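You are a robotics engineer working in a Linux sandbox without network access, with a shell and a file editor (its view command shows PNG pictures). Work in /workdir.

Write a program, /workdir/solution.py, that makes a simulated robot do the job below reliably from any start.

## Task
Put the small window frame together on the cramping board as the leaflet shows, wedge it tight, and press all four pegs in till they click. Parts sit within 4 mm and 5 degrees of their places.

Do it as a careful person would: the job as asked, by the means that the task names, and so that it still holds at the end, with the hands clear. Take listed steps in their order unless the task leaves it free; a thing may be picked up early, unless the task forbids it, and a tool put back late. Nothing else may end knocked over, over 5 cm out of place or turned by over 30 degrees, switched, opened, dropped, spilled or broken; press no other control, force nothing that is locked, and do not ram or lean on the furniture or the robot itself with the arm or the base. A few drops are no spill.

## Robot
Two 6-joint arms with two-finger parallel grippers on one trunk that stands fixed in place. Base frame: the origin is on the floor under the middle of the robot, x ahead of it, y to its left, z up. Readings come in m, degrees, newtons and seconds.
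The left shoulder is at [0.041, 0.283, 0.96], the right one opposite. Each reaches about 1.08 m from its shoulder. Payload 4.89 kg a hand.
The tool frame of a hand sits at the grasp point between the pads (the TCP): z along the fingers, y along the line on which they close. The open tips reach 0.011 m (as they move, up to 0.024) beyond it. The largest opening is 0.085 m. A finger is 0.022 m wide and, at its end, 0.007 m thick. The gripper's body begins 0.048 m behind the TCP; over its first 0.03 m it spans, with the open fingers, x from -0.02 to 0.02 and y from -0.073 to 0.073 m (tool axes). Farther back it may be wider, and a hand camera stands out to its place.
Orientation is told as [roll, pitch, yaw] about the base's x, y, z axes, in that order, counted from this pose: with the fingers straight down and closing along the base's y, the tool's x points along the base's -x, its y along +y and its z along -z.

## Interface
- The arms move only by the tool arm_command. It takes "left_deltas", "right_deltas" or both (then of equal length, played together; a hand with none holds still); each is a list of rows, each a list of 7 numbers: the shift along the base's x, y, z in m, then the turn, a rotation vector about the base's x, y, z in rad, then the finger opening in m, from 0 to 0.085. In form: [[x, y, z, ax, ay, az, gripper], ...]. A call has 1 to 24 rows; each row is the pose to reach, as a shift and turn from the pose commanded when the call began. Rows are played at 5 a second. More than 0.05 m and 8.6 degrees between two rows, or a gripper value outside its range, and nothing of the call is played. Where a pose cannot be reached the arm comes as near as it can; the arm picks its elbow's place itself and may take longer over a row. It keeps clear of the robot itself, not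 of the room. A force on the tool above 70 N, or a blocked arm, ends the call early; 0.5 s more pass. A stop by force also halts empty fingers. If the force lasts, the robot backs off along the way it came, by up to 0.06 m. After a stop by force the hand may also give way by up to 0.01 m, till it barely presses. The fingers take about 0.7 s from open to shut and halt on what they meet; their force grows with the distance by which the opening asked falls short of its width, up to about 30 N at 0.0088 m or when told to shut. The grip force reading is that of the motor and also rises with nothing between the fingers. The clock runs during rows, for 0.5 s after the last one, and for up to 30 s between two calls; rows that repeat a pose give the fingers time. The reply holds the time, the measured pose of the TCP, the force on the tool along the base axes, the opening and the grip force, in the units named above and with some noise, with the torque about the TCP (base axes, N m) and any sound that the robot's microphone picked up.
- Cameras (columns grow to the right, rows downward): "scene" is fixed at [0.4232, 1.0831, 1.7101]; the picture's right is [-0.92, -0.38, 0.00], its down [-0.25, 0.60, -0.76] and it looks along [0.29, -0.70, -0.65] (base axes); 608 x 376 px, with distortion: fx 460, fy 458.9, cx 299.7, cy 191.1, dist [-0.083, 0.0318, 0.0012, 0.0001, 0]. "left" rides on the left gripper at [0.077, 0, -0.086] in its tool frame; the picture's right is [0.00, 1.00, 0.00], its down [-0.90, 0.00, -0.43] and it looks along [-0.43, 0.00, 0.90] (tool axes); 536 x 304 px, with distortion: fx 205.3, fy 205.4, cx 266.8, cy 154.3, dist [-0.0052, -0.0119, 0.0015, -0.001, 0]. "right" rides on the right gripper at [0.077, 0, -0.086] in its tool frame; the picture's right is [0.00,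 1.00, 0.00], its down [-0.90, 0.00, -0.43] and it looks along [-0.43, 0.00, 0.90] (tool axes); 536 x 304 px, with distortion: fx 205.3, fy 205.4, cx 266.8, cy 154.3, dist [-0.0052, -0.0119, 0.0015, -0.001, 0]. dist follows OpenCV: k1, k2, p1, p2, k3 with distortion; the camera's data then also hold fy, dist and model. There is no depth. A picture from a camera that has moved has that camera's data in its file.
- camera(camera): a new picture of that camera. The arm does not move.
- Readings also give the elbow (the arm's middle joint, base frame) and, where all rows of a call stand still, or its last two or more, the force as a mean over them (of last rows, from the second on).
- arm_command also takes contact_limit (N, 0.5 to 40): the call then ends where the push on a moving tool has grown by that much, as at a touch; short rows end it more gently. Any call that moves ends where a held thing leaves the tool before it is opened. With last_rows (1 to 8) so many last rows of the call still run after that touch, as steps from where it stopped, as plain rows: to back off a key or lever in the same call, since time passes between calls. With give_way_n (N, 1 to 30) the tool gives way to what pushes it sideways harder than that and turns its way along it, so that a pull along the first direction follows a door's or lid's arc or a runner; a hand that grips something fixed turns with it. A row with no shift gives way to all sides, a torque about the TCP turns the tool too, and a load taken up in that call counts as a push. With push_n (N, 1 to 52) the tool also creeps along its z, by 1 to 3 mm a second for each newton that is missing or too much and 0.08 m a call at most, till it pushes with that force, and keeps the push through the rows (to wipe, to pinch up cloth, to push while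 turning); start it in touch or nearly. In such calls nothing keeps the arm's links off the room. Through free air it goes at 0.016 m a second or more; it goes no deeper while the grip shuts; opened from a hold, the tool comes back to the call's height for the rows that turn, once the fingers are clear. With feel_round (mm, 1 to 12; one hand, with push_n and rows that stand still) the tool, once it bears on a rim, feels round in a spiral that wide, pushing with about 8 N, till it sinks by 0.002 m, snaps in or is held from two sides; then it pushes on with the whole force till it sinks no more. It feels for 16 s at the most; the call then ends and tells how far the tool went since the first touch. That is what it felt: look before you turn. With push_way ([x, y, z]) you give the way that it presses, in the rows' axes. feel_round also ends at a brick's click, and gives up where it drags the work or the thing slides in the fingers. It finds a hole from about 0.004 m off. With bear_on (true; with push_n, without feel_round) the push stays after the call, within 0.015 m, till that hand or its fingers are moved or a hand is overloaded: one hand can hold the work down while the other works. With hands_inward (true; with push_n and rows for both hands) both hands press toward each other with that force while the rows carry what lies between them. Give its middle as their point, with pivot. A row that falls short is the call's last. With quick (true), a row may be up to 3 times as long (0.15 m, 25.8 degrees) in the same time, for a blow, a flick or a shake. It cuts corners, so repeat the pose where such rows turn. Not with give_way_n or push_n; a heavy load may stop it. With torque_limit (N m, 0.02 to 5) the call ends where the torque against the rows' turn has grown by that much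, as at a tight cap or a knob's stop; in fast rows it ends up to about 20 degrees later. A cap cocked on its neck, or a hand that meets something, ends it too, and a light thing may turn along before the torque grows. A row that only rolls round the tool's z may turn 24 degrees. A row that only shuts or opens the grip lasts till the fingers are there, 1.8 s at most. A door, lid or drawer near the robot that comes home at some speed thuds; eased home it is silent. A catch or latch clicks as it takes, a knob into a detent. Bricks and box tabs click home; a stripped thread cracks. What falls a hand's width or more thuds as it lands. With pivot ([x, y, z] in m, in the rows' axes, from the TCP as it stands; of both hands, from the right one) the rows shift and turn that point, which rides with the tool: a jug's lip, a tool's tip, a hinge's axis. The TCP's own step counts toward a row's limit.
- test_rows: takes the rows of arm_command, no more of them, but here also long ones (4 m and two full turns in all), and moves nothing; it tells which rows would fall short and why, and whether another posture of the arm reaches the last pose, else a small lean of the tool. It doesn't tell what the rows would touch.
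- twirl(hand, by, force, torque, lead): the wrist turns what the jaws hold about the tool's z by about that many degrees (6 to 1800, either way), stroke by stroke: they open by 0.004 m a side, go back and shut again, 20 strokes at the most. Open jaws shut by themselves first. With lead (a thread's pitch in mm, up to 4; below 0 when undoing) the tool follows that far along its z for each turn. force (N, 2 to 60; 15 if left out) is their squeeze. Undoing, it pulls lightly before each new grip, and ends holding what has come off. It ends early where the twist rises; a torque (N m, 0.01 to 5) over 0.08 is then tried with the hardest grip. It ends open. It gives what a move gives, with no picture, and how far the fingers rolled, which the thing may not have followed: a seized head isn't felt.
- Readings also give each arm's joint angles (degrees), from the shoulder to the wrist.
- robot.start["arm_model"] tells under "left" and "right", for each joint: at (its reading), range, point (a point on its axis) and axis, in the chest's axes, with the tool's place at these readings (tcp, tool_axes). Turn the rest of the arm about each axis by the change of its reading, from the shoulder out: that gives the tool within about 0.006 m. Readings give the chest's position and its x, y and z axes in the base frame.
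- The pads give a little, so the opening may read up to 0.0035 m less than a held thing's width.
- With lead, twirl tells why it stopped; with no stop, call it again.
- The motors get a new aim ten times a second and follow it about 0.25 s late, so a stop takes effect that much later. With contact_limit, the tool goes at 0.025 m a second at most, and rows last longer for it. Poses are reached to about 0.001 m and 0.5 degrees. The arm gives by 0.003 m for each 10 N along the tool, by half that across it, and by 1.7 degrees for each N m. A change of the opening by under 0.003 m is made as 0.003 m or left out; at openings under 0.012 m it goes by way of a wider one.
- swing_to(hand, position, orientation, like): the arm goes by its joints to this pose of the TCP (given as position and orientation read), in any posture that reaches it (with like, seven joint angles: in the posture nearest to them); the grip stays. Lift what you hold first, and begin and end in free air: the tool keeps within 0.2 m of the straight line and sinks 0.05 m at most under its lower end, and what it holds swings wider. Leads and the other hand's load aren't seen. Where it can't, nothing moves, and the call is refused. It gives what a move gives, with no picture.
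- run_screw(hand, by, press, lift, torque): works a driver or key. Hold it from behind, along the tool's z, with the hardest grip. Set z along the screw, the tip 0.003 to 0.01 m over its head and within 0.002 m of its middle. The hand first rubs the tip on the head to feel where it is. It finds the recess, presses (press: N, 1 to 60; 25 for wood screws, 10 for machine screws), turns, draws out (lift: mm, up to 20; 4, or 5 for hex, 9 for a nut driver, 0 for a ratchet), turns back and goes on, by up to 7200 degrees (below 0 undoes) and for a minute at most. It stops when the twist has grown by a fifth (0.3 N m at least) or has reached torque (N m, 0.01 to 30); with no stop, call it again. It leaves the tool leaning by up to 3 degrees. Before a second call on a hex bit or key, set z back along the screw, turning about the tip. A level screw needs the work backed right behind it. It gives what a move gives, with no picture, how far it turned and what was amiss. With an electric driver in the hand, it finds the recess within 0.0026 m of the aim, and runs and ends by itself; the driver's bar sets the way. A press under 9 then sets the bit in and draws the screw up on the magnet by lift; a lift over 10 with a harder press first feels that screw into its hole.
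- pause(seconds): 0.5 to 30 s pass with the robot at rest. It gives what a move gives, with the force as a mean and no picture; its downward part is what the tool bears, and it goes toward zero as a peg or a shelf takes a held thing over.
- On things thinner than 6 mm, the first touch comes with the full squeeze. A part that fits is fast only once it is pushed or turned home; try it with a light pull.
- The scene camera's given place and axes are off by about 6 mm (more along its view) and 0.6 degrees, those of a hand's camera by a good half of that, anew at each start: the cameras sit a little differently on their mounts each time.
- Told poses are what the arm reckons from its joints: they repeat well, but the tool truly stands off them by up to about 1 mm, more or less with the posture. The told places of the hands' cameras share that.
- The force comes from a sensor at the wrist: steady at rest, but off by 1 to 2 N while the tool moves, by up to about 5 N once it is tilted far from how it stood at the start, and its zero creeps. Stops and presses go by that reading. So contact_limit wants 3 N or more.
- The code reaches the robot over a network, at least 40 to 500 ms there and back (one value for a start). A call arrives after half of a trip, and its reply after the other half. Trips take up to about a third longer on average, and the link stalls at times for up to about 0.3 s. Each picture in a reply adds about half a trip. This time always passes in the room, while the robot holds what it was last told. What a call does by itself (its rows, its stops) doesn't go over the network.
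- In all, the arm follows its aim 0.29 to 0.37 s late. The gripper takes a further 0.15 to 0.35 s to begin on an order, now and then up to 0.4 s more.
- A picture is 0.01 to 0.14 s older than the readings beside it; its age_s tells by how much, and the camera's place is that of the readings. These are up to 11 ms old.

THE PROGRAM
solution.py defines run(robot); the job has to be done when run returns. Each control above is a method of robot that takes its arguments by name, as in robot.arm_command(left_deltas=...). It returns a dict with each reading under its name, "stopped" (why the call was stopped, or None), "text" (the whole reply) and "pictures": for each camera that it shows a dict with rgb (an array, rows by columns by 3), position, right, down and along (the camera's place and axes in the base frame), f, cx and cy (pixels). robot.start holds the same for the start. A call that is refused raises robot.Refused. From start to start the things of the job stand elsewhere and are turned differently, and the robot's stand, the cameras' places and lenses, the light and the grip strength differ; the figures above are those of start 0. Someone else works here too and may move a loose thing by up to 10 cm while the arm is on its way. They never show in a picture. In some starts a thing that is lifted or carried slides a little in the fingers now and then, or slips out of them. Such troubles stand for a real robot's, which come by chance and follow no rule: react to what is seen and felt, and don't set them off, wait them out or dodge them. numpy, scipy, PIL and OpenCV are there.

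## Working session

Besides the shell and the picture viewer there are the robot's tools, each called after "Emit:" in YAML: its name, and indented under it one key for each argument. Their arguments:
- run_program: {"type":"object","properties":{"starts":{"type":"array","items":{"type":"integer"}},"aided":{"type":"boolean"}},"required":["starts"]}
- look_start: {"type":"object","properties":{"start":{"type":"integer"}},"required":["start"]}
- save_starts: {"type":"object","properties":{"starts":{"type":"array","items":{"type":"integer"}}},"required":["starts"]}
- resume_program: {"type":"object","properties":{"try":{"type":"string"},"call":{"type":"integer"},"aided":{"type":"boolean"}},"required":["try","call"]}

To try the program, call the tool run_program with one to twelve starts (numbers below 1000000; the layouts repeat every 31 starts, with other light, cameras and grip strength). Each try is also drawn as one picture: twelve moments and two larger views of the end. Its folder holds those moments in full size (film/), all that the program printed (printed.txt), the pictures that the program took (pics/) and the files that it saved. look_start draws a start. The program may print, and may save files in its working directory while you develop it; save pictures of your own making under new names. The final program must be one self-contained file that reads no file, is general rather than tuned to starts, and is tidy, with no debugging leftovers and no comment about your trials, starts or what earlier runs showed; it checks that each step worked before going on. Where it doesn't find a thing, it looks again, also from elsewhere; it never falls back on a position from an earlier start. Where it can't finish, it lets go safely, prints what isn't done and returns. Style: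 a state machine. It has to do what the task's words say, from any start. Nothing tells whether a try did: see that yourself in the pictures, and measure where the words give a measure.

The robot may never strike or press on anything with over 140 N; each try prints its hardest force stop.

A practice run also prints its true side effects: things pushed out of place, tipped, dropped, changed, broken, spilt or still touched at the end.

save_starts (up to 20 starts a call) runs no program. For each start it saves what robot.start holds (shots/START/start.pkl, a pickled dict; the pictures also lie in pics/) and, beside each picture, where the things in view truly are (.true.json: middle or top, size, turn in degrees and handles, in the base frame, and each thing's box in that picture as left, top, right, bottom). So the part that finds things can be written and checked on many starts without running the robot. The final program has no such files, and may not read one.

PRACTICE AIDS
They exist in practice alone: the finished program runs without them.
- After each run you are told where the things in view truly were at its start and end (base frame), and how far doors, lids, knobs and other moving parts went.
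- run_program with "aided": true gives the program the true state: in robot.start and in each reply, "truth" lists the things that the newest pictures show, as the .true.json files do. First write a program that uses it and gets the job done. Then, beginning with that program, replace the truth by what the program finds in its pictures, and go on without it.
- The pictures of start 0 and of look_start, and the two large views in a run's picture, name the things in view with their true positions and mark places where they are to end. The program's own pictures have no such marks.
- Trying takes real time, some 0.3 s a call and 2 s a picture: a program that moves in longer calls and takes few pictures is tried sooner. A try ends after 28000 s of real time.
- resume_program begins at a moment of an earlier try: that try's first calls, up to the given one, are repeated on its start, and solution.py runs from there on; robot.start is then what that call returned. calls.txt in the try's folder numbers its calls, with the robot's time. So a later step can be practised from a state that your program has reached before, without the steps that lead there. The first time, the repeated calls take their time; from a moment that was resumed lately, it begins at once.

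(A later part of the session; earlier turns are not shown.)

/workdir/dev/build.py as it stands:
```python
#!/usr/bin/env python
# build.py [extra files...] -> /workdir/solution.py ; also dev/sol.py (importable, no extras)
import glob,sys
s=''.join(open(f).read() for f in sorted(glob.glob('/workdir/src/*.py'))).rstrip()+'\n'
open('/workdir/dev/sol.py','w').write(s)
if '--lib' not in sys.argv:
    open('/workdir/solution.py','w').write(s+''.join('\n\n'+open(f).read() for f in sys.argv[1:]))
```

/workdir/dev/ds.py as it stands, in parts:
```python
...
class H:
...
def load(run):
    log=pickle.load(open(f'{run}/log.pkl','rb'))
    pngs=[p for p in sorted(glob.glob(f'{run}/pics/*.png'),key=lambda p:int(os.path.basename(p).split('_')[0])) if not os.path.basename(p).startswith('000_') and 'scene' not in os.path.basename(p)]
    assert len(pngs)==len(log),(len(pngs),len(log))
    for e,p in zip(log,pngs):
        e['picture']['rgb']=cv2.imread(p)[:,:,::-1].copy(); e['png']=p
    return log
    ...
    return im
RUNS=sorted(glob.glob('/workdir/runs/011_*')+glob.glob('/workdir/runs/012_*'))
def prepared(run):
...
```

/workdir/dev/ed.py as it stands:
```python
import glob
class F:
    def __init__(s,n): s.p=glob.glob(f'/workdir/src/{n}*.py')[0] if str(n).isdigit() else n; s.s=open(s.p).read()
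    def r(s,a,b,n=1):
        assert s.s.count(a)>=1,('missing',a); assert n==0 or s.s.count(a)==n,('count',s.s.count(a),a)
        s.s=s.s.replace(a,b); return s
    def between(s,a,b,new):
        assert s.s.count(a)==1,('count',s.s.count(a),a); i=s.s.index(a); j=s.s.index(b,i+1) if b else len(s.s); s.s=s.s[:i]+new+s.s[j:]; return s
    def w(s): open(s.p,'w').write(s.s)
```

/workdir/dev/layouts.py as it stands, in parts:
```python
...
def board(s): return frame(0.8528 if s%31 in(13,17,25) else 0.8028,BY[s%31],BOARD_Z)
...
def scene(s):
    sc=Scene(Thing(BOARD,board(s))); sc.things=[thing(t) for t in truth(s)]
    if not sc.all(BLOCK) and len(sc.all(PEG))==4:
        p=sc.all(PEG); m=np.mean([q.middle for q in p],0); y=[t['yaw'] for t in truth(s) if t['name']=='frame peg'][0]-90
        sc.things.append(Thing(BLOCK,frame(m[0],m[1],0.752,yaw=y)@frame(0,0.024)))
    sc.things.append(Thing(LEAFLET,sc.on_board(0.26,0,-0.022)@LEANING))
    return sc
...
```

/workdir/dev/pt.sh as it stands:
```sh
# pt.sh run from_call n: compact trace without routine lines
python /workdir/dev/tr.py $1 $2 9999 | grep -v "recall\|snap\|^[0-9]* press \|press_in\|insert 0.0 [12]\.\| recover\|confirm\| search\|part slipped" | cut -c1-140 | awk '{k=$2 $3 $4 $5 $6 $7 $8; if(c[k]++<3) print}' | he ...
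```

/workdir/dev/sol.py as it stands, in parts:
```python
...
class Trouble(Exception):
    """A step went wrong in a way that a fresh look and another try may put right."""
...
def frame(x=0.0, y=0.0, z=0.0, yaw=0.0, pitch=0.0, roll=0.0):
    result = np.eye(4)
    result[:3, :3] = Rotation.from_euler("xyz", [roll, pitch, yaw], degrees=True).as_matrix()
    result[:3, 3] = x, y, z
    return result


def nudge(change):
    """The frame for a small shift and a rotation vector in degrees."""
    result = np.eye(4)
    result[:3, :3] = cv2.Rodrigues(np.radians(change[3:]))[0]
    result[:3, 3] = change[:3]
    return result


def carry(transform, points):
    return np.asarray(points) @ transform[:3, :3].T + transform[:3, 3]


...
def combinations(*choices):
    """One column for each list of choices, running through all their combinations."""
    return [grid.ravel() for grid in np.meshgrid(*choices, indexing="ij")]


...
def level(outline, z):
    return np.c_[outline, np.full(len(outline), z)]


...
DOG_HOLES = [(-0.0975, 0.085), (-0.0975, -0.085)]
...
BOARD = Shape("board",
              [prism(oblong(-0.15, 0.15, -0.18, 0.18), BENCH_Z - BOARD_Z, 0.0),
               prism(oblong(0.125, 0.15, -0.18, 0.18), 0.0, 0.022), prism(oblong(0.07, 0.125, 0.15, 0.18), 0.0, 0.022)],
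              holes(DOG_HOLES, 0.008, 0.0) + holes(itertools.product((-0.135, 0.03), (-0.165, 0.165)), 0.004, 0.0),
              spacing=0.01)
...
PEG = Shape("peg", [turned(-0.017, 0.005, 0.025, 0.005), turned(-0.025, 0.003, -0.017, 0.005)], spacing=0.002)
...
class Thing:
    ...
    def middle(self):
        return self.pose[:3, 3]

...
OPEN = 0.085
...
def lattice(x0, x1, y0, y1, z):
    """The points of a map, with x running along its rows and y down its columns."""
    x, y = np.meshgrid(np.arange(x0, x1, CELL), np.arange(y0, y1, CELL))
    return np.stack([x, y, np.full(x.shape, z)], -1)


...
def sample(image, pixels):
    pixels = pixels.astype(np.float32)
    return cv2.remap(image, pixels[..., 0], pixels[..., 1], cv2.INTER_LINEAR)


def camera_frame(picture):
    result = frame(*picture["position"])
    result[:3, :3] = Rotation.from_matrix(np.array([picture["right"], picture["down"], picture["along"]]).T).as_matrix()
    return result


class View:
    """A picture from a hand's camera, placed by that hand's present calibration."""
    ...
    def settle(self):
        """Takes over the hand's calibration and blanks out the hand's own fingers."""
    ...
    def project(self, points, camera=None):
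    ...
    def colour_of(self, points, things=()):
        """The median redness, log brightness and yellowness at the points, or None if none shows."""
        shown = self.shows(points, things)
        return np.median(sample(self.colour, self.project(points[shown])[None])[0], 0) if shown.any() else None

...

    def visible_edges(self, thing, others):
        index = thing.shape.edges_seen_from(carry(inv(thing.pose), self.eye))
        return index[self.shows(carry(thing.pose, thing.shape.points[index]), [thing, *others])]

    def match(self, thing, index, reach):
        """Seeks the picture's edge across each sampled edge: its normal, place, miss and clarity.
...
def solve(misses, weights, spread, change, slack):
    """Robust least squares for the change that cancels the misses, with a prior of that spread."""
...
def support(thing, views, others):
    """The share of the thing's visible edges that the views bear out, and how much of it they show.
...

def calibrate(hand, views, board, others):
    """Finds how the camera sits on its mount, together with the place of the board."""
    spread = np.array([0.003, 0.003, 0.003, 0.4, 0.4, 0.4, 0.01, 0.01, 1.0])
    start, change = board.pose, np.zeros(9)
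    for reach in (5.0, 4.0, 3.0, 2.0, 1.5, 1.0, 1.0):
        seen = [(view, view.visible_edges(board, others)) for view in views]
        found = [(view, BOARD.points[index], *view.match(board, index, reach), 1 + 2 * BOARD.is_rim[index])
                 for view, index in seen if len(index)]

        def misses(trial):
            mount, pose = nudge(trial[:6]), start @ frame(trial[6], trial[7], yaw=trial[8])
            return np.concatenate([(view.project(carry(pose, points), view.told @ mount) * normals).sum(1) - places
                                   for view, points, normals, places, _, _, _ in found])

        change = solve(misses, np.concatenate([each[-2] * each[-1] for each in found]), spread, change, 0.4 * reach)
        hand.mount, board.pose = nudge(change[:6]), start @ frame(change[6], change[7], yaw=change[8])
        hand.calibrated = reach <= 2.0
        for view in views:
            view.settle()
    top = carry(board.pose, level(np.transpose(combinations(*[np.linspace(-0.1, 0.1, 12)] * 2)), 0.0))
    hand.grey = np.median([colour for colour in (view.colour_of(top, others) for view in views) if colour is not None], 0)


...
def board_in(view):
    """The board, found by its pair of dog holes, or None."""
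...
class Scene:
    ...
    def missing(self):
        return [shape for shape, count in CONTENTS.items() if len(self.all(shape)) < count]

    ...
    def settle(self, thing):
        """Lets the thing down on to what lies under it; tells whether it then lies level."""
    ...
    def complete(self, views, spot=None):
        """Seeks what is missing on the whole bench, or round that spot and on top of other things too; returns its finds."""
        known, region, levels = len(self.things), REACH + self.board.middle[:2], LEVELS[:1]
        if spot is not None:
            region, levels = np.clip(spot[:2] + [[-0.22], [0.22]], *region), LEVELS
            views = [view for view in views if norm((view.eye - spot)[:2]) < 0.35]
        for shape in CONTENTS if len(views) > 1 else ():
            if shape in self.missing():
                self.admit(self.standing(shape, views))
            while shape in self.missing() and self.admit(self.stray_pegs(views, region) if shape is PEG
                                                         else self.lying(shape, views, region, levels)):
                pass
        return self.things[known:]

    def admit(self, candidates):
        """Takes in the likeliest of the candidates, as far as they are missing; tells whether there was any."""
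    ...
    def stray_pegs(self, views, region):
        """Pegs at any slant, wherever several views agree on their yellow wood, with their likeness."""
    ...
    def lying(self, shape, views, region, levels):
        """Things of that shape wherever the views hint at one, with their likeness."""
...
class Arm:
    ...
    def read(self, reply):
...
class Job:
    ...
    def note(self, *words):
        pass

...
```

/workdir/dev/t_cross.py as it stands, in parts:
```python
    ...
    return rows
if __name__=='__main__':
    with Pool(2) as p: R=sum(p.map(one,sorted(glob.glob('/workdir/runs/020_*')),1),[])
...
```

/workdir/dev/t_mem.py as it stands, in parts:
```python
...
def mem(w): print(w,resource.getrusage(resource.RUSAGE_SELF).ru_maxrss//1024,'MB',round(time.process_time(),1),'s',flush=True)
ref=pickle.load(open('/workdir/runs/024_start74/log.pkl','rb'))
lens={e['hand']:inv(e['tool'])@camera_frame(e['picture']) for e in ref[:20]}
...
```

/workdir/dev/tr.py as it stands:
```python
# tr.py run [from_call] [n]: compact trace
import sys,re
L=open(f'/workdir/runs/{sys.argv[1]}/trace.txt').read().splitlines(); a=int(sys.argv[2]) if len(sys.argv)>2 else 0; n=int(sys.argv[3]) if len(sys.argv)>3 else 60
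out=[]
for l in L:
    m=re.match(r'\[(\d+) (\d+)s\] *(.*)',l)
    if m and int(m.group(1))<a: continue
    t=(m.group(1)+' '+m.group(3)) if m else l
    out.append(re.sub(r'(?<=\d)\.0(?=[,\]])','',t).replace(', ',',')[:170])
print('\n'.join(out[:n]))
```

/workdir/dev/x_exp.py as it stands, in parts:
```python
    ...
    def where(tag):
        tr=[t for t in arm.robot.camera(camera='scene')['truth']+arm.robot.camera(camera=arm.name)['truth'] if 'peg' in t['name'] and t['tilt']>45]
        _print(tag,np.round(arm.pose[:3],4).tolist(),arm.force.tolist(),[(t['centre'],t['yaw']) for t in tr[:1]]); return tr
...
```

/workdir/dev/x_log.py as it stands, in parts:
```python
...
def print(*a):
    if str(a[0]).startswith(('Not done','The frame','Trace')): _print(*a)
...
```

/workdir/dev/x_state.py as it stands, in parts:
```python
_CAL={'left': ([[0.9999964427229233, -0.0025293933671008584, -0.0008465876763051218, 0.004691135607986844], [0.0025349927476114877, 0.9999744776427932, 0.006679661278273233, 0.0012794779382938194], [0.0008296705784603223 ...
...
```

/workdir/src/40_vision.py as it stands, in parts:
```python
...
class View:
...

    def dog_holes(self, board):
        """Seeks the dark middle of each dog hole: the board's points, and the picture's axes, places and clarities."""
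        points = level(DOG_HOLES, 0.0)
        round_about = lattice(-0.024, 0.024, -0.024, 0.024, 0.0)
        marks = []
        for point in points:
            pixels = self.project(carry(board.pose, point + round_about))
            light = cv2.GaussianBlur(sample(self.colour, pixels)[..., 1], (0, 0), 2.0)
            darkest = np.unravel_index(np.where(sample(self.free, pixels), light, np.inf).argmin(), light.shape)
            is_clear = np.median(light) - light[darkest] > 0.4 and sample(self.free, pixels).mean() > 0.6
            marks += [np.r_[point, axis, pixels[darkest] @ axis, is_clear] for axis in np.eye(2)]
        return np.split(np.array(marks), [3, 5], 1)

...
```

```bash
cd /workdir/dev && export OMP_NUM_THREADS=1 && python - <<'E'
from ed import F
f=F(40)
f.between('''    def dog_holes(self, board):''','''    def visible_edges''','')
f.between('''def calibrate(hand, views, board, others):''',None,'''def hole_marks(view, board):
    """Seeks the dark middle of each dog hole: the board's points, and their normals, places and weights in the picture."""
    marks = []
    for point in level(DOG_HOLES, 0.0):
        pixels = view.project(carry(board.pose, point + lattice(-0.024, 0.024, -0.024, 0.024, 0.0)))
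        light, free = cv2.GaussianBlur(sample(view.colour, pixels)[..., 1], (0, 0), 2.0), sample(view.free, pixels)
        darkest = np.unravel_index(np.where(free, light, np.inf).argmin(), light.shape)
        is_clear = np.median(light) - light[darkest] > 0.4 and free.mean() > 0.7
        marks += [(point, axis, pixels[darkest] @ axis, float(is_clear)) for axis in np.eye(2)]
    return [np.array(column) for column in zip(*marks)]


def edge_marks(view, board, reach):
    """Seeks the board's edges: its points, and their normals, places and weights in the picture."""
    index = view.visible_edges(board, [])
    normals, places, _, clarity = view.match(board, index, reach)
    return BOARD.points[index], normals, places, clarity * (1 + 2 * BOARD.is_rim[index])


def calibrate(hand, views, board):
    """Finds how the camera sits on its mount, together with the place of the board; tells how well the views agree."""
    spread = np.array([0.003, 0.003, 0.003, 0.4, 0.4, 0.4, 0.01, 0.01, 1.0])
    start, change = board.pose, np.zeros(9)
    for reach in (12.0, 6.0, 3.0, 2.0, 1.5, 1.0, 1.0):
        found = [(view, *(hole_marks(view, board) if reach > 5.0 else edge_marks(view, board, reach))) for view in views]

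        def misses(trial):
            mount, pose = nudge(trial[:6]), start @ frame(trial[6], trial[7], yaw=trial[8])
            return np.concatenate([(view.project(carry(pose, points), view.told @ mount) * normals).sum(1) - places
                                   for view, points, normals, places, _ in found])

        change = solve(misses, np.concatenate([each[-1] for each in found]), spread, change, 0.4 * reach)
        hand.mount, board.pose = nudge(change[:6]), start @ frame(change[6], change[7], yaw=change[8])
        hand.calibrated = reach <= 2.0
        for view in views:
            view.settle()
    top = carry(board.pose, level(np.transpose(combinations(*[np.linspace(-0.1, 0.1, 12)] * 2)), 0.0))
    hand.grey = np.median([colour for colour in (view.colour_of(top) for view in views) if colour is not None], 0)
    return support(board, views, [])[0]
''')
f.w()
f=F(50)
f.r('''            while shape in self.missing() and self.admit(self.stray_pegs(views, region) if shape is PEG
                                                         else self.lying(shape, views, region, levels)):
                pass
''','''            while shape in self.missing() and (shape is not PEG or spot is not None):
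                if not self.admit(self.stray_pegs(views, region) if shape is PEG else self.lying(shape, views, region, levels)):
                    break
''').w()
E
cd ..; python dev/build.py --lib; cd dev; grep -n "calibrate(" *.py ../src/*.py | grep -v "^sol.py" | cut -c1-150
cat > t_cal2.py <<'E'
from ds import *
import json
np.set_printoptions(suppress=True,linewidth=200,precision=2)
ref=pickle.load(open('/workdir/runs/024_start74/log.pkl','rb'))
lens={e['hand']:inv(e['tool'])@camera_frame(e['picture']) for e in ref[:20]}
def survey_views(run):
    hands={n:H(n) for n in('left','right')}; vs=[]
    for p in sorted(glob.glob(run+'/pics/*.png'))[3:24]:
        pic=json.load(open(p[:-3]+'json')); pic['rgb']=cv2.imread(p)[:,:,::-1].copy(); h=p[:-4].split('_')[-1]
        vs.append(View(hands[h],pic,camera_frame(pic)@inv(lens[h]),OPEN))
    k=[v.hand.name for v in vs].index('right')-8
    return hands,vs[k-1],vs[k:k+16]
if __name__=='__main__':
  for run in [r for g in sys.argv[1:] for r in sorted(glob.glob('/workdir/runs/'+g))]:
    hands,v0,vs=survey_views(run); b=board_in(v0); out=[]
    for h,own in(('left',vs[:4]),('right',vs[8:12])):
        n=sum(hole_marks(v,b)[-1].sum() for v in own)/2
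        s=calibrate(hands[h],own,b); m=hands[h].mount
        out+=[int(n),round(s,2),np.round(m[:3,3]*1000,1),Rotation.from_matrix(m[:3,:3]).as_rotvec(degrees=True),np.round((b.middle[:2]*1000-[802.8,20]+25)%50-25,1)]
    print(run[-11:],*out)
E
python t_cal2.py '024*' '021*' '020*'
```

```text
ds.py:31:        calibrate(hands[h],own,b,[])
t_cal.py:9:        calibrate(hands[h],own,b,[])
t_cal2.py:12:for h,own in(('left',vs[:4]),('right',vs[8:12])): calibrate(hands[h],own,b,[])
t_mem.py:12:for h,own in(('left',vs[:4]),('right',vs[8:12])): calibrate(hands[h],own,b,[])
../src/40_vision.py:245:def calibrate(hand, views, board):
../src/80_job.py:231:            calibrate(arm, own, scene.board, [])
024_start73 7 0.98 [ 0.2 -1.1  4.9] [0.35 0.06 0.13] [ 0.3 -1.9] 7 0.98 [ 0.6 -2.1 -8. ] [ 0.04 -0.1   0.02] [-0.2 -0.5]
024_start74 7 0.98 [-1.4  1.   4.9] [-0.   -0.12  0.11] [ 0. -1.] 7 0.95 [ 0.1 -0.2  3.7] [0.12 0.21 0.15] [ 0.4 -0.4]
024_start75 7 0.94 [ 2.   1.4 -3.6] [0.07 0.28 0.14] [0.1 0.7] 7 0.95 [-0.1  4.3 10.7] [-0.55  0.01  0.09] [-0.4  1.1]
024_start76 7 0.98 [ 0.3 -0.6 -0.1] [ 0.18 -0.13 -0.02] [-0.6 -0.4] 7 0.98 [-0.6 -1.3  1.6] [-0.19  0.09 -0.02] [ 0.3 -0.6]
024_start77 7 0.95 [0.4 1.4 2.3] [ 0.15 -0.13  0.28] [0.3 0.5] 7 0.96 [-0.5  0.9  3.5] [ 0.1  -0.03  0.19] [0.2 0.5]
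024_start78 7 0.98 [ 1.5  1.3 -0.4] [-0.08  0.26 -0.06] [-0.7 -1.6] 7 0.97 [ 2.  -1.9 -5.3] [0.11 0.   0.26] [ 0.3 -0.7]
024_start79 7 0.98 [-3.2  1.6 -4.5] [ 0.35 -0.05 -0.13] [-0.4  0.5] 7 0.98 [ 0.   0.8 -5.6] [-0.51  0.06  0.46] [ 0.5 -0.3]
024_start80 7 0.97 [-2.1 -1.1 -5.8] [0.32 0.17 0.11] [1.  0.9] 7 0.96 [-1.1  0.6 -1.3] [-0.25 -0.08 -0.08] [0.4 0.5]
024_start81 7 0.98 [ 1.4 -0.4 -3.2] [-0.22 -0.06  0.25] [0.2 1.3] 7 0.98 [ 0.6  1.6 -1.1] [-0.22  0.01 -0.11] [-0.1 -0.9]
024_start82 7 0.94 [ 2.   0.5 -3.7] [-0.02  0.01 -0.46] [0.1 1.3] 7 0.96 [ 3.5 -0.4 -0.1] [-0.12  0.13 -0.02] [0.2 0.1]
024_start83 7 0.97 [-0.7  3.1  0.7] [-0.1  -0.13  0.38] [-0.8  0.3] 7 0.97 [-1.1 -0.9 -3.7] [ 0.26  0.17 -0.18] [0.1 0.7]
024_start84 7 0.98 [ 0.5  0.2 -7.8] [-0.39  0.24  0.1 ] [ 0.6 -0.1] 7 0.98 [-0.5 -1.1 -5.2] [0.01 0.02 0.12] [0.3 0.1]
021_start61 7 0.98 [ 5.8 -1.4 -1.2] [-0.29 -0.33  0.2 ] [-0.5 -0.6] 7 0.97 [1.4 2.1 3.3] [ 0.13 -0.07 -0.31] [0.7 0.7]
021_start62 7 0.96 [-2.2  3.3 -0.8] [-0.37 -0.12 -0.05] [ 0.1 -1.1] 7 0.96 [-1.   0.9  1.9] [-0.23 -0.02  0.15] [-1.1 -0.3]
021_start63 7 0.98 [1.4 0.5 4. ] [-0.19  0.01  0.61] [-0.  -0.3] 7 0.98 [ 3.6 -0.6 -7.1] [-0.17  0.03  0.1 ] [-0.2 -0.2]
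021_start64 7 0.98 [-0.9 -1.3 -2.6] [-0.    0.19  0.16] [-0.6 -1.2] 7 0.98 [-2.2  1.1  2.6] [-0.16 -0.02  0.24] [ 1.4 -1.1]
021_start65 7 0.97 [-1.9  0.6 -2.8] [ 0.06 -0.15  0.36] [-0.1  1.2] 7 0.98 [-1.6  2.5  9.1] [-0.31 -0.08 -0.23] [-0.3  0.5]
021_start66 7 0.98 [-0.7  2.2 -4.4] [ 0.32  0.27 -0.11] [1.6 0.5] 7 0.98 [ 1.6  1.3 -3.9] [0.05 0.   0.01] [-0.1  0.8]
021_start67 7 0.98 [ 1.8  2.  -3. ] [-0.11 -0.37  0.48] [-1.  0.] 7 0.98 [1.7 1.2 7. ] [-0.23 -0.05 -0.04] [-0.6  0.1]
021_start68 7 0.97 [-1.6 -2.6  6.8] [-0.29  0.19  0.39] [-0.7 -0.1] 7 0.99 [ 0.5 -2.3  3.6] [-0.   -0.4  -0.12] [ 0.2 -1.4]
021_start69 7 0.97 [-2.  -2.2  5.9] [-0.09  0.07 -0.19] [ 0.9 -1. ] 7 0.98 [ 2.1  0.2 -4.2] [-0.8   0.21  0.5 ] [ 0.8 -0.1]
021_start70 7 0.98 [-3.1  2.7 -0.3] [0.04 0.01 0.18] [ 0.1 -0.2] 7 0.99 [0.9 2.6 1.8] [ 0.03 -0.11  0.15] [-0.   0.3]
021_start71 7 0.99 [-0.8  1.3  1.6] [-0.22  0.02 -0.1 ] [ 1.2 -0.3] 7 0.97 [1.1 2.2 1.9] [ 0.19  0.07 -0.21] [1.7 0.4]
021_start72 7 0.99 [ 0.9  2.8 -6.3] [ 0.03 -0.15  0.31] [-0.2  0.7] 7 0.97 [ 0.6 -2.4 -6.1] [-0.02  0.23  0.26] [-0.1  0. ]
020_start49 7 0.97 [ 2.2 -1.  -2.1] [0.32 0.07 0.04] [0.2 1.2] 7 0.98 [5.  3.4 2.6] [-0.12 -0.18  0.26] [0.  0.3]
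020_start50 7 0.96 [-1.7  2.4 -1.1] [-0.15 -0.07  0.55] [-0.7 -1.6] 7 0.98 [-0.4 -0.1  1.1] [ 0.08 -0.37 -0.15] [0.  0.3]
020_start51 7 0.97 [ 1.9 -1.4 -8.7] [ 0.27  0.2  -0.14] [0.5 1. ] 7 0.97 [ 2.6 -2.9  0.7] [ 0.12 -0.14 -0.43] [0.3 1.2]
020_start52 7 0.97 [0.4 5.3 0.7] [-0.05 -0.01  0.14] [-0.2  0.8] 7 0.98 [ 0.4  1.  -2.1] [-0.02 -0.05  0.17] [0.9 1.1]
020_start53 7 0.98 [-1.3 -1.9  1.8] [-0.07 -0.01 -0.26] [-0.1  1.4] 7 0.98 [ 2.2  3.9 -0.1] [ 0.17 -0.08 -0.  ] [-0.1  0.5]
020_start54 7 0.95 [ 2.  4. -5.] [-0.17  0.17  0.07] [-1.1 -0.8] 7 0.98 [-0.   1.7 -0.5] [-0.17 -0.25 -0.07] [ 0.3 -0.2]
020_start55 7 0.98 [ 2.4  3.  -3.4] [-0.04 -0.03 -0.43] [-0.2 -1. ] 7 0.98 [ 0.2 -1.9  8.9] [-0.26 -0.36 -0.23] [ 1.2 -0.7]
020_start56 7 0.96 [-0.9 -0.2  3.2] [-0.26  0.05  0.77] [-0.3  0.9] 7 0.97 [ -1.8   3.9 -10. ] [-0.13 -0.03  0.04] [-0.9  0.8]
020_start57 7 0.97 [-3.  -0.9 -4.8] [-0.33  0.18  0.28] [0.9 0.5] 7 0.98 [0.9 0.8 4.5] [-0.37  0.19 -0.1 ] [0.4 0.4]
020_start58 7 0.98 [-0.4 -1.5  0.1] [0.09 0.11 0.22] [-0.6  0.3] 7 0.95 [ 2.6 -0.2  5.6] [ 0.04  0.29 -0.42] [-0.5  0.4]
020_start59 7 0.97 [-0.   1.6  0.8] [-0.51 -0.03 -0.44] [-0.5  1.5] 7 0.97 [ 3.2 -0.8  4. ] [ 0.22 -0.05 -0.17] [0.3 0.2]
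020_start60 7 0.98 [ 1.  -4.5  6.2] [-0.19  0.34 -0.08] [ 1.1 -0.3] 7 0.98 [ 2.2  2.3 -2. ] [-0.17  0.13  0.12] [0.7 0.7]
```

```bash
cd /workdir/dev && export OMP_NUM_THREADS=1 && python - <<'E'
from ed import F
F(40).r("spread = np.array([0.003, 0.003, 0.003, 0.4, 0.4, 0.4, 0.01, 0.01, 1.0])","spread = np.array([0.0025, 0.0025, 0.005, 0.4, 0.4, 0.4, 0.01, 0.01, 1.0])").w()
F(80).r('''            calibrate(arm, own, scene.board, [])
''','''            if calibrate(arm, own, scene.board) < 0.75:
                raise Trouble(f"the {arm.name} camera's views of the board do not agree")
''').w()
F('ds.py').r("calibrate(hands[h],own,b,[])","calibrate(hands[h],own,b)").w()
F('t_mem.py').r("calibrate(hands[h],own,b,[])","calibrate(hands[h],own,b)").w()
E
cd ..; python dev/build.py --lib; cd dev; python t_mem.py 024_start75 | grep -v "^  " | tail -4
cat > t_cal3.py <<'E'
from t_cal2 import *
rng=np.random.default_rng(1); res=[]; nb=0
for run in [r for g in sys.argv[1:] for r in sorted(glob.glob('/workdir/runs/'+g))]:
    hands,v0,vs=survey_views(run); b=board_in(v0)
    for h,own in(('left',vs[:4]),('right',vs[8:12])): calibrate(hands[h],own,b)
    true={id(v):v.told@v.hand.mount for v in [v0]+vs}; b0=b.pose
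    for k in range(4):
        for h in hands.values():
            h.mount=np.eye(4); h.calibrated=False; h.err=nudge(rng.normal(size=6)*np.array([.002,.002,.0045,.27,.27,.27])*2.2)
        for v in [v0]+vs: v.told=true[id(v)]@v.hand.err; v.settle()
        b=board_in(v0)
        if not b: nb+=1; print(run[-7:],'no board',hands['left'].err[:3,3]*1000); continue
        for h,own in(('left',vs[:4]),('right',vs[8:12])):
            s=calibrate(hands[h],own,b); e=norm((hands[h].err@hands[h].mount)[:3,3])*1000; res.append((s,e))
            if s<.9 or e>1: print(run[-7:],h,round(s,2),round(e,1),hands[h].err[:3,3]*1000)
print(len(res),nb,np.min(res,0),np.max(res,0))
E
python t_cal3.py '024*' '021*'
```

```text
standing dog 307 MB 19.9 s
lying dog 307 MB 20.1 s
done 307 MB 25.0 s
['leaflet', 'stile', 'stile', 'rail', 'rail', 'peg block', 'peg', 'peg', 'peg', 'peg', 'wedge', 'wedge', 'dog', 'dog']
start61 no board [ -4.66   0.41 -30.49]
start61 no board [-3.76  3.1  18.77]
188 2 [0.93 0.  ] [0.99 0.22]
```

```bash
cd /workdir/runs && for r in 73 79 80 82 84; do echo "== $r"; grep -E -B2 -A7 "TROUBLE|lost" 024_start$r/trace.txt | sed -E 's/np.float64//g; s/\[([0-9]+) [0-9]+s\] +/\1 /; s/, /,/g' | cut -c1-150 | head -48; done
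```

```text
== 73
45 put_down far stile pic 19
47 ! [] stopped in row 5 (left hand): the held thing left the tool; the commanded pose is now the 
47 TROUBLE the stile slipped from the fingers
47 recover far stile pic 19
48 search far stile pic 19
55 recall stile [0.786,0.281,0.818] 0.0 False
55 found stile [0.781,0.307,0.755] [-0.97,-0.25,0.0] 0.99 pic 21
61 confirm stile [0.781,0.307,0.755] [(0.88,[0.781,0.307,0.755],[-0.97,-0.25,0.0]),(0.81,[0.781,0.307,0.755],[-0.97,-0.25,0.01])]
61 bring far stile pic 25
63 plan left transfer 0.1 [0.781,0.306,0.77,14.729,0.0,-0.0] [0.802,0.05,0.792,-90.446,0.0,0.0]
--
68 put_down far stile pic 27
70 ! [] stopped in row 4 (left hand): the held thing left the tool; the commanded pose is now the 
70 TROUBLE the stile slipped from the fingers
70 recover far stile pic 27
71 search far stile pic 27
78 recall stile [0.785,0.293,0.818] 0.0 False
78 found stile [0.781,0.305,0.755] [-0.97,-0.24,0.0] 0.92 pic 29
84 confirm stile [0.781,0.305,0.755] [(0.88,[0.781,0.305,0.755],[-0.97,-0.24,0.0]),(0.8,[0.782,0.306,0.755],[-0.97,-0.24,0.01])]
84 bring far stile pic 33
86 plan left transfer 0.2 [0.886,0.452,0.775,2.132,0.0,0.0] [0.842,0.05,0.797,89.623,-0.0,0.0]
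== 79
258 put_down right wedge pic 62
260 ! [] stopped in row 15 (left hand): the held thing left the tool; the commanded pose is now the
260 TROUBLE the wedge slipped from the fingers
260 recover right wedge pic 62
261 search right wedge pic 62
268 recall wedge [0.902,0.334,0.778] 0.0 False
268 found wedge [0.915,0.367,0.752] [0.74,0.68,-0.0] 0.88 pic 64
274 confirm wedge [0.915,0.367,0.752] [(0.94,[0.915,0.367,0.752],[0.74,0.68,-0.0]),(0.84,[0.915,0.367,0.751],[0.74,0.68,-0.0])]
274 bring right wedge pic 68
276 plan left transfer 0.2 [0.922,0.374,0.77,42.554,5.0,-0.0] [0.75,-0.143,0.792,-110.086,5.0,0.0]
--
281 put_down right wedge pic 70
283 ! [] stopped in row 7 (left hand): the held thing left the tool; the commanded pose is now the 
283 TROUBLE the wedge slipped from the fingers
283 recover right wedge pic 70
284 search right wedge pic 70
291 recall wedge [0.888,0.301,0.785] 0.0 False
291 found wedge [0.9,0.329,0.752] [0.86,0.51,-0.0] 0.95 pic 72
297 confirm wedge [0.9,0.329,0.752] [(0.88,[0.9,0.329,0.752],[0.86,0.51,-0.0]),(0.82,[0.901,0.329,0.751],[0.86,0.51,-0.0])]
297 bring right wedge pic 76
299 plan left transfer 0.2 [0.909,0.334,0.77,30.47,5.0,-0.0] [0.753,-0.142,0.792,-108.115,5.0,0.0]
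== 80
79 bring left rail pic 25
81 plan right transfer 0.0 [0.717,-0.291,0.769,12.981,0.0,-0.0] [0.778,0.066,0.791,-0.02,0.0,-0.0]
84 TROUBLE the fingers came down on something
84 recover left rail pic 26
89 lost rail [0.717,-0.292,0.755] (0.15,0.88) pic 27
89 search left rail pic 28
95 recall rail [0.722,-0.294,0.755] 0.0 False
95 found rail [0.713,-0.342,0.755] [0.97,0.24,-0.0] 0.97 pic 30
101 confirm rail [0.713,-0.342,0.755] [(0.92,[0.713,-0.342,0.755],[0.97,0.24,-0.0]),(0.84,[0.713,-0.342,0.755],[0.97,0.24,-0.01])]
101 bring left rail pic 34
103 plan right transfer 0.9 [0.713,-0.342,0.769,14.043,0.0,-0.0] [0.778,0.066,0.791,-0.037,0.0,-0.0]
108 grip 44.0 0.94 0.42 [-0.5,1.5,0.0]
== 82
231 put_down left wedge pic 56
233 ! [] stopped in row 13 (left hand): the held thing left the tool; the commanded pose is now the
233 TROUBLE the wedge slipped from the fingers
233 recover left wedge pic 56
234 search left wedge pic 56
241 recall wedge [0.846,0.201,0.784] 0.37 False
241 found wedge [0.863,0.226,0.752] [0.35,-0.94,0.0] 0.84 pic 58
247 confirm wedge [0.863,0.226,0.752] [(0.92,[0.863,0.226,0.752],[0.35,-0.94,-0.0]),(0.89,[0.863,0.226,0.751],[0.35,-0.94,-0.0])]
247 bring left wedge pic 62
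249 plan left transfer 0.2 [0.868,0.215,0.769,-69.328,0.0,0.0] [0.701,-0.073,0.791,-110.027,0.0,0.0]
== 84
86 put_down left rail pic 27
88 ! [] stopped in row 7 (right hand): the held thing left the tool; the commanded pose is now the
88 TROUBLE the rail slipped from the fingers
88 recover left rail pic 27
89 search left rail pic 27
96 recall rail [0.727,-0.31,0.832] 0.0 False
96 found rail [0.72,-0.342,0.755] [0.99,0.12,-0.0] 0.94 pic 29
102 confirm rail [0.72,-0.342,0.755] [(0.95,[0.721,-0.342,0.755],[0.99,0.12,-0.0]),(0.86,[0.721,-0.342,0.755],[0.99,0.12,-0.01])]
102 bring left rail pic 33
104 plan right transfer 0.0 [0.72,-0.342,0.774,6.935,0.0,-0.0] [0.779,0.065,0.796,-0.133,-0.0,0.0]
--
234 insert 0.0 19.1 [1.6,0.2,1.0]
235 ! [] stopped in row 5 (right hand): the held thing left the tool; the commanded pose is now the
235 TROUBLE the dog slipped from the fingers
235 recover right dog pic 59
236 search right dog pic 59
243 recall dog [0.705,-0.114,0.806] 0.0 False
243 found dog [0.705,-0.115,0.772] [0.0,-0.0,1.0] 0.92 pic 61
243 bring left wedge pic 62
246 plan left transfer 0.2 [0.937,0.416,0.769,-5.211,0.0,0.0] [0.701,-0.024,0.791,-110.133,0.0,-0.0]
251 grip 23.8 1.0 0.4 [0.3,0.6,-0.0]
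--
283 put_down right wedge pic 72
285 ! [] stopped in row 20 (left hand): the held thing left the tool; the commanded pose is now the
285 TROUBLE the wedge slipped from the fingers
285 recover right wedge pic 72
286 search right wedge pic 72
293 recall wedge [0.744,0.217,0.801] 0.0 False
293 found wedge [0.74,0.236,0.752] [0.86,0.51,-0.0] 0.89 pic 74
299 confirm wedge [0.74,0.236,0.752] [(0.9,[0.74,0.236,0.752],[0.86,0.51,-0.0]),(0.82,[0.74,0.236,0.753],[0.86,0.51,-0.02])]
299 bring right wedge pic 78
301 plan left transfer 0.2 [0.749,0.241,0.77,30.507,5.0,-0.0] [0.705,-0.193,0.792,-108.109,5.0,-0.0]
```

```bash
cd /workdir/dev && export OMP_NUM_THREADS=1 && cat build.py && python - <<'E'
import re,glob
from ed import F
F(80).between('''        self.note("steady"''','''
    def delivery''','''        self.note("steady", round(tried[0][0], 2), round(share, 2), np.round((inv(axes)[:3, :3] @ (pose - before)[:3, 3]) * 1000, 1), np.round(Rotation.from_matrix(inv(axes)[:3, :3] @ pose[:3, :3] @ before[:3, :3].T @ axes[:3, :3]).as_rotvec(degrees=True), 1))
''').r('''    def note(self, *words):
        pass

''','').w()
F('mk_resume.py').r("float(x['grey'])","np.asarray(x['grey']).tolist()").r("m,self.grey,l=_CAL[name];","m,g,l=_CAL[name]; self.grey=np.array(g);").w()
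E
grep -n "note" ../src/*.py | cut -c1-110
```

```text
#!/usr/bin/env python
# build.py [extra files...] -> /workdir/solution.py ; also dev/sol.py (importable, no extras)
import glob,sys
s=''.join(open(f).read() for f in sorted(glob.glob('/workdir/src/*.py'))).rstrip()+'\n'
open('/workdir/dev/sol.py','w').write(s)
if '--lib' not in sys.argv:
    open('/workdir/solution.py','w').write(s+''.join('\n\n'+open(f).read() for f in sys.argv[1:]))
../src/50_scene.py:235:            thing.note = round(float(share), 2), round(shown, 2)
../src/50_scene.py:248:            thing.note = round(self.likeness(thing, views), 2)
../src/50_scene.py:271:            thing.note = round(float(share), 2)
../src/80_job.py:110:            self.note("confirm", thing.shape.name, np.round(thing.middle, 3), [(round(flo
../src/80_job.py:163:            self.note("grip", round(arm.width * 1000, 1), round(share, 2), round(shown, 2
../src/80_job.py:191:        self.note("steady", round(tried[0][0], 2), round(share, 2), np.round((inv(axes)[:
../src/80_job.py:321:                self.note("plan", self.plan.arm.name, method.__name__, round(self.plan.co
../src/80_job.py:330:        self.note("drag", plan.arm.name, np.round(plan.start, 3), np.round(plan.end, 3))
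../src/80_job.py:356:        self.note("down", round((arm.pose[2] - end[2]) * 1000, 1))
../src/80_job.py:379:            self.note("insert", aside, round((arm.pose[2] - end[2]) * 1000, 1), arm.force
../src/80_job.py:415:        self.note("drive", stopped, np.round((arm.pose - end)[:3] * 1000, 1), arm.force)
../src/80_job.py:454:        self.note("push", arm.name, np.round(push.start, 3), np.round(push.end, 3))
../src/80_job.py:461:            self.note("wedge left", wedge in seen, wedge.note, round(left * 1000, 1))
../src/80_job.py:481:        self.note("press", arm.clicks - clicks, np.round(press.start[3:]), arm.force, rou
```

```bash
cd /workdir/dev && export OMP_NUM_THREADS=1 && cat > build.py <<'E'
#!/usr/bin/env python
# build.py [extra files...] -> /workdir/solution.py ; also dev/sol.py (importable, no extras). Without extras the note lines are stripped.
import glob,sys,re
s=''.join(open(f).read() for f in sorted(glob.glob('/workdir/src/*.py'))).rstrip()+'\n'
clean=''.join(l for l in s.splitlines(True) if not re.match(r'\s*(self\.note\(|thing\.note = )',l))
assert 'note' not in clean
open('/workdir/dev/sol.py','w').write(s+'\nJob.note=lambda *a:None\n')
open('/workdir/dev/clean.py','w').write(clean)
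if '--lib' not in sys.argv:
    open('/workdir/solution.py','w').write(s+''.join('\n\n'+open(f).read() for f in sys.argv[1:]) if sys.argv[1:] else clean)
E
python mk_resume.py 021_start62 62; cd ..; python dev/build.py dev/x_log.py dev/x_state.py; awk 'length>125' dev/clean.py | wc -l;  awk 'length>120' dev/clean.py | wc -l; python -m pyflakes dev/clean.py 2>&1 | head
```

```text
call 261 ['board', 'leaflet', 'stile', 'stile', 'rail', 'rail', 'peg block', 'peg', 'peg', 'peg', 'peg', 'wedge', 'dog', 'dog']
22
45
python3.13: No module named pyflakes
```

Emit:
resume_program:
  try: "021_start62"
  call: 261
  aided: true

```text
start 62: the program ran to its end; ended at 1127 s after 207 calls; force stops 0; side effects: none; picture: runs/025_start62/film.png
truly, at the start (base frame, m): frame stile middle [0.801, 0.255, 0.755], turned 166.0 degrees; frame rail middle [0.723, -0.202, 0.755], turned -178.0 degrees; cramp wedge middle [0.73, 0.524, 0.752], turned -32.0 degrees; frame stile middle [0.797, 0.356, 0.755], turned -179.0 degrees; frame rail middle [0.728, -0.336, 0.755], turned 47.0 degrees; cramp wedge middle [0.875, 0.472, 0.752], turned 18.0 degrees; round dog middle [1.006, -0.205, 0.77], turned 105.0 degrees; round dog middle [0.94, -0.216, 0.77], turned -174.0 degrees; frame peg middle [0.881, -0.275, 0.773], turned -13.0 degrees; frame peg middle [0.871, -0.318, 0.773], turned -13.0 degrees; frame peg middle [0.861, -0.361, 0.773], turned -13.0 degrees; frame peg middle [0.851, -0.404, 0.773], turned -13.0 degrees; peg block middle [0.889, -0.345, 0.752], turned -103.0 degrees; baluster middle [0.738, 0.73, 0.829], turned -90.0 degrees
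truly, at the end (base frame, m): frame stile middle [0.908, 0.02, 0.777], turned 90.0 degrees; frame rail middle [0.833, -0.075, 0.777], turned -180.0 degrees; cramp wedge middle [0.728, -0.063, 0.774], turned -95.0 degrees; frame stile middle [0.758, 0.019, 0.777], turned -90.0 degrees; frame rail middle [0.833, 0.115, 0.777], turned 0.0 degrees; cramp wedge middle [0.728, 0.107, 0.774], turned -95.0 degrees; round dog middle [0.705, -0.065, 0.772], turned 117.0 degrees; round dog middle [0.705, 0.105, 0.772], turned -138.0 degrees; frame peg middle [0.903, 0.115, 0.791], turned 16.0 degrees; power switch middle [0.394, -0.67, 0.875], turned to 90.0 degrees (shut 0.0, open 90.0); planer plug middle [0.433, -0.61, 0.62], turned -90.0 degrees
truly, parts that move: power switch turns from 0 (shut) to 90 (open) degrees: 90 at the start, 90 to 90 on the way, 90 at the end
The frame is together, wedged and pegged.
```

```bash
cd /workdir/dev && sh pt.sh 025_start62 0 45 | cut -c1-170; tail -1 ../runs/025_start62/trace.txt | cut -c1-600
```

```text
6 found wedge [0.746,0.322,0.749] [0.59,-0.8,0.07] 0.91 pic 2
12 bring right wedge pic 6
14 plan left stopover 9.0 [0.754,0.312,0.771,-54.032,40,-0.208] [0.717,0.303,0.775,45.018,-54.591,-0]
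19 grip 24.0 1.0 0.57 [-0,-0.9,0]
19 put_down right wedge pic 8
22 steady 0.41 0.98 [0.1,-0.5,-0.8] [0.3,0.2,-0.1]
24 down -0.9
29 bring right wedge pic 10
31 plan left stopover 4.0 [0.716,0.277,0.789,-44.441,-45,-0] [0.704,0.289,0.769,-0.029,45,-0]
36 grip 23.7 0.97 0.8 [0.2,-0.9,-0]
36 put_down right wedge pic 12
39 steady 1.0 1.0 [0,0,0] [0,-0,-0]
41 down 0.4
46 bring right wedge pic 14
48 plan left transfer 0.1 [0.715,0.289,0.769,-0.213,0,-0] [0.705,-0.145,0.791,-107.973,0,0]
53 grip 23.7 1.0 0.47 [-0.1,-0.8,0]
53 put_down right wedge pic 16
57 steady 0.44 0.94 [2.2,-0.2,-0.3] [-0,-1.3,0.4]
59 down -0.1
64 drive_wedge right wedge [-18.9,-69.5,-0] 13.6 pic 18
66 push left [0.681,-0.2,0.794,336.069,10,0] [0.715,-0.123,0.794,336.069,10,0]
71 drive False [-0.2,0.1,0] [-0.9,-0.9,0.4]
72 wedge left True (0.95,0.64) 2.7
74 wedge left True (0.96,0.65) 0.2
78 bring far left peg pic 22
81 plan right transfer 1.8 [0.842,-0.403,0.805,-6.306,30,0] [0.896,0.111,0.824,26.784,30,-0]
85 insert far left peg pic 23
111 bring far right peg pic 27
114 plan right transfer 0.5 [0.857,-0.361,0.807,-6.945,10,0] [0.9,-0.076,0.826,11.322,10,-0]
118 insert far right peg pic 28
143 bring near left peg pic 32
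145 plan right transfer 0.1 [0.868,-0.318,0.803,-2.475,5,0] [0.761,0.114,0.822,30.627,5,-0]
149 insert near left peg pic 33
172 bring near right peg pic 37
174 plan right transfer 0.0 [0.88,-0.276,0.803,3.697,0,0] [0.763,-0.075,0.822,16.981,-0,0]
178 insert near right peg pic 38
201 inspect near right peg [-0.3,-1.1,-1.1] 0.0 pic 42
205 finish near right peg [-0,-1,-1.2] 0.0 pic 44
207 end [('far stile',[-0,-0.2,-0]),('left rail',[-1,-0.1,-0]),('right rail',[-1,-0.4,-0]),('near stile',[-0,-0.6,-0]),('left dog',[-0.2,0.4
[207 1127s] end [('far stile', [-0.0, -0.2, -0.0]), ('left rail', [-1.0, -0.1, -0.0]), ('right rail', [-1.0, -0.4, -0.0]), ('near stile', [-0.0, -0.6, -0.0]), ('left dog', [-0.2, 0.4, -1.2]), ('right dog', [1.1, 0.4, -1.9]), ('left wedge', [0.0, 2.4, 0.5]), ('right wedge', [-0.3, 1.9, 0.0]), ('far left peg', [-0.1, -0.4, 0.9]), ('far right peg', [0.5, -0.6, -0.8]), ('near left peg', [-0.1, -0.0, -1.0]), ('near right peg', [-0.0, -1.0, -1.2])] cpu 157
```

View /workdir/runs/025_start62/film.png

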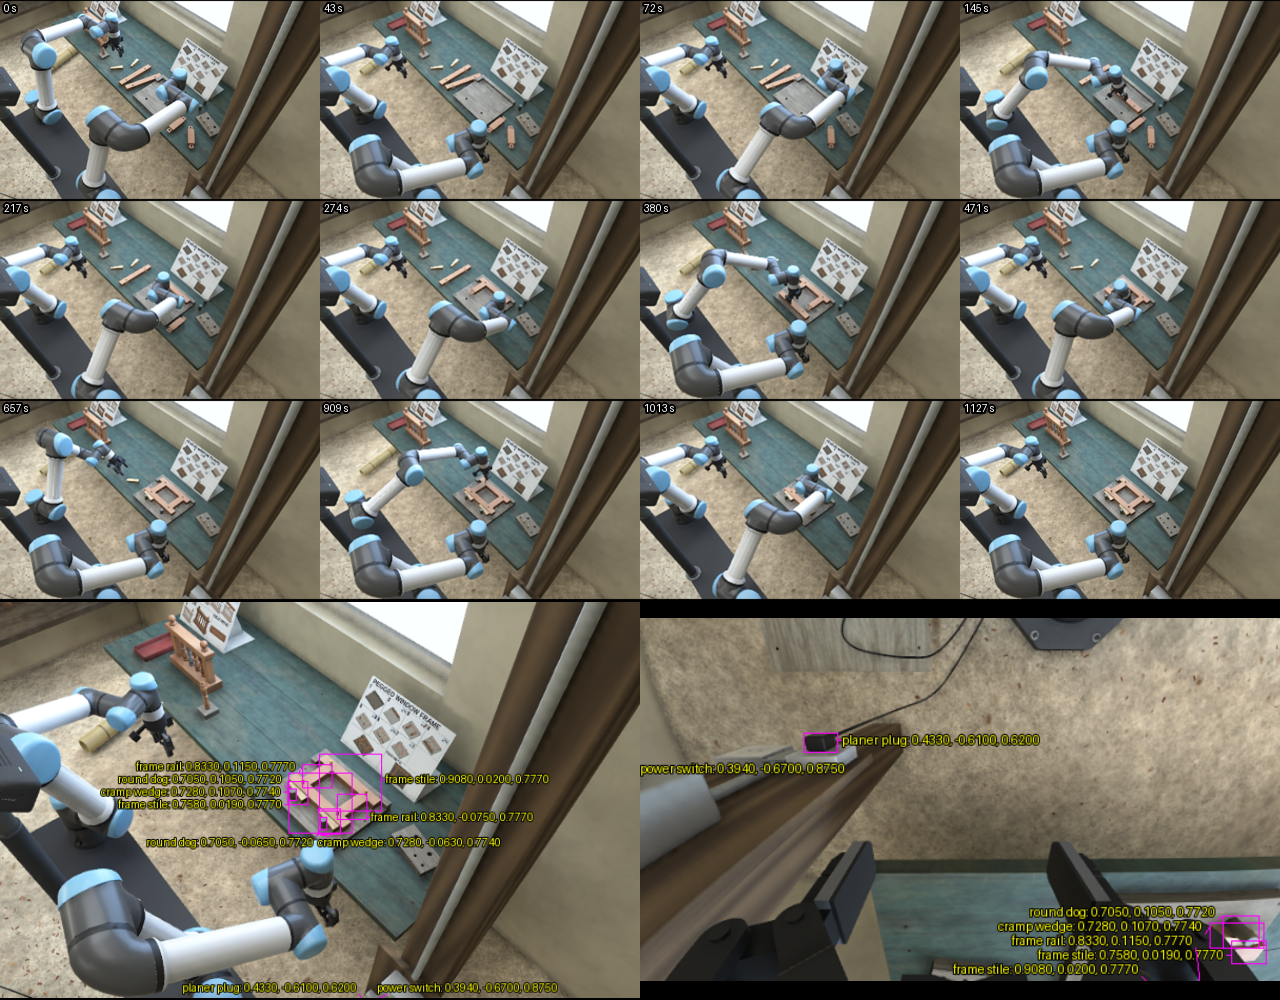

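```bash
cd /workdir && python dev/build.py dev/x_log.py && cat dev/pt.sh && cat > dev/tb.sh <<'E'
# tb.sh BATCH : compact list of troubles per run
cd /workdir/runs; for d in $1_start*; do echo "== $d $(tail -1 $d/trace.txt | cut -d']' -f1) $(cat $d/printed.txt | head -c 200)"; grep -E "TROUBLE|lost|DROP|drag |stopover|Error" $d/trace.txt | sed -E 's/np.float64//g; s/\[([0-9]+) [0-9]+s\] +/\1 /; s/, /,/g' | cut -c1-${2:-110} | head -${3:-10}; done
E
```

```text
# pt.sh run from_call n: compact trace without routine lines
python /workdir/dev/tr.py $1 $2 9999 | grep -v "recall\|snap\|^[0-9]* press \|press_in\|insert 0.0 [12]\.\| recover\|confirm\| search\|part slipped" | cut -c1-140 | awk '{k=$2 $3 $4 $5 $6 $7 $8; if(c[k]++<3) print}' | head -$3
```

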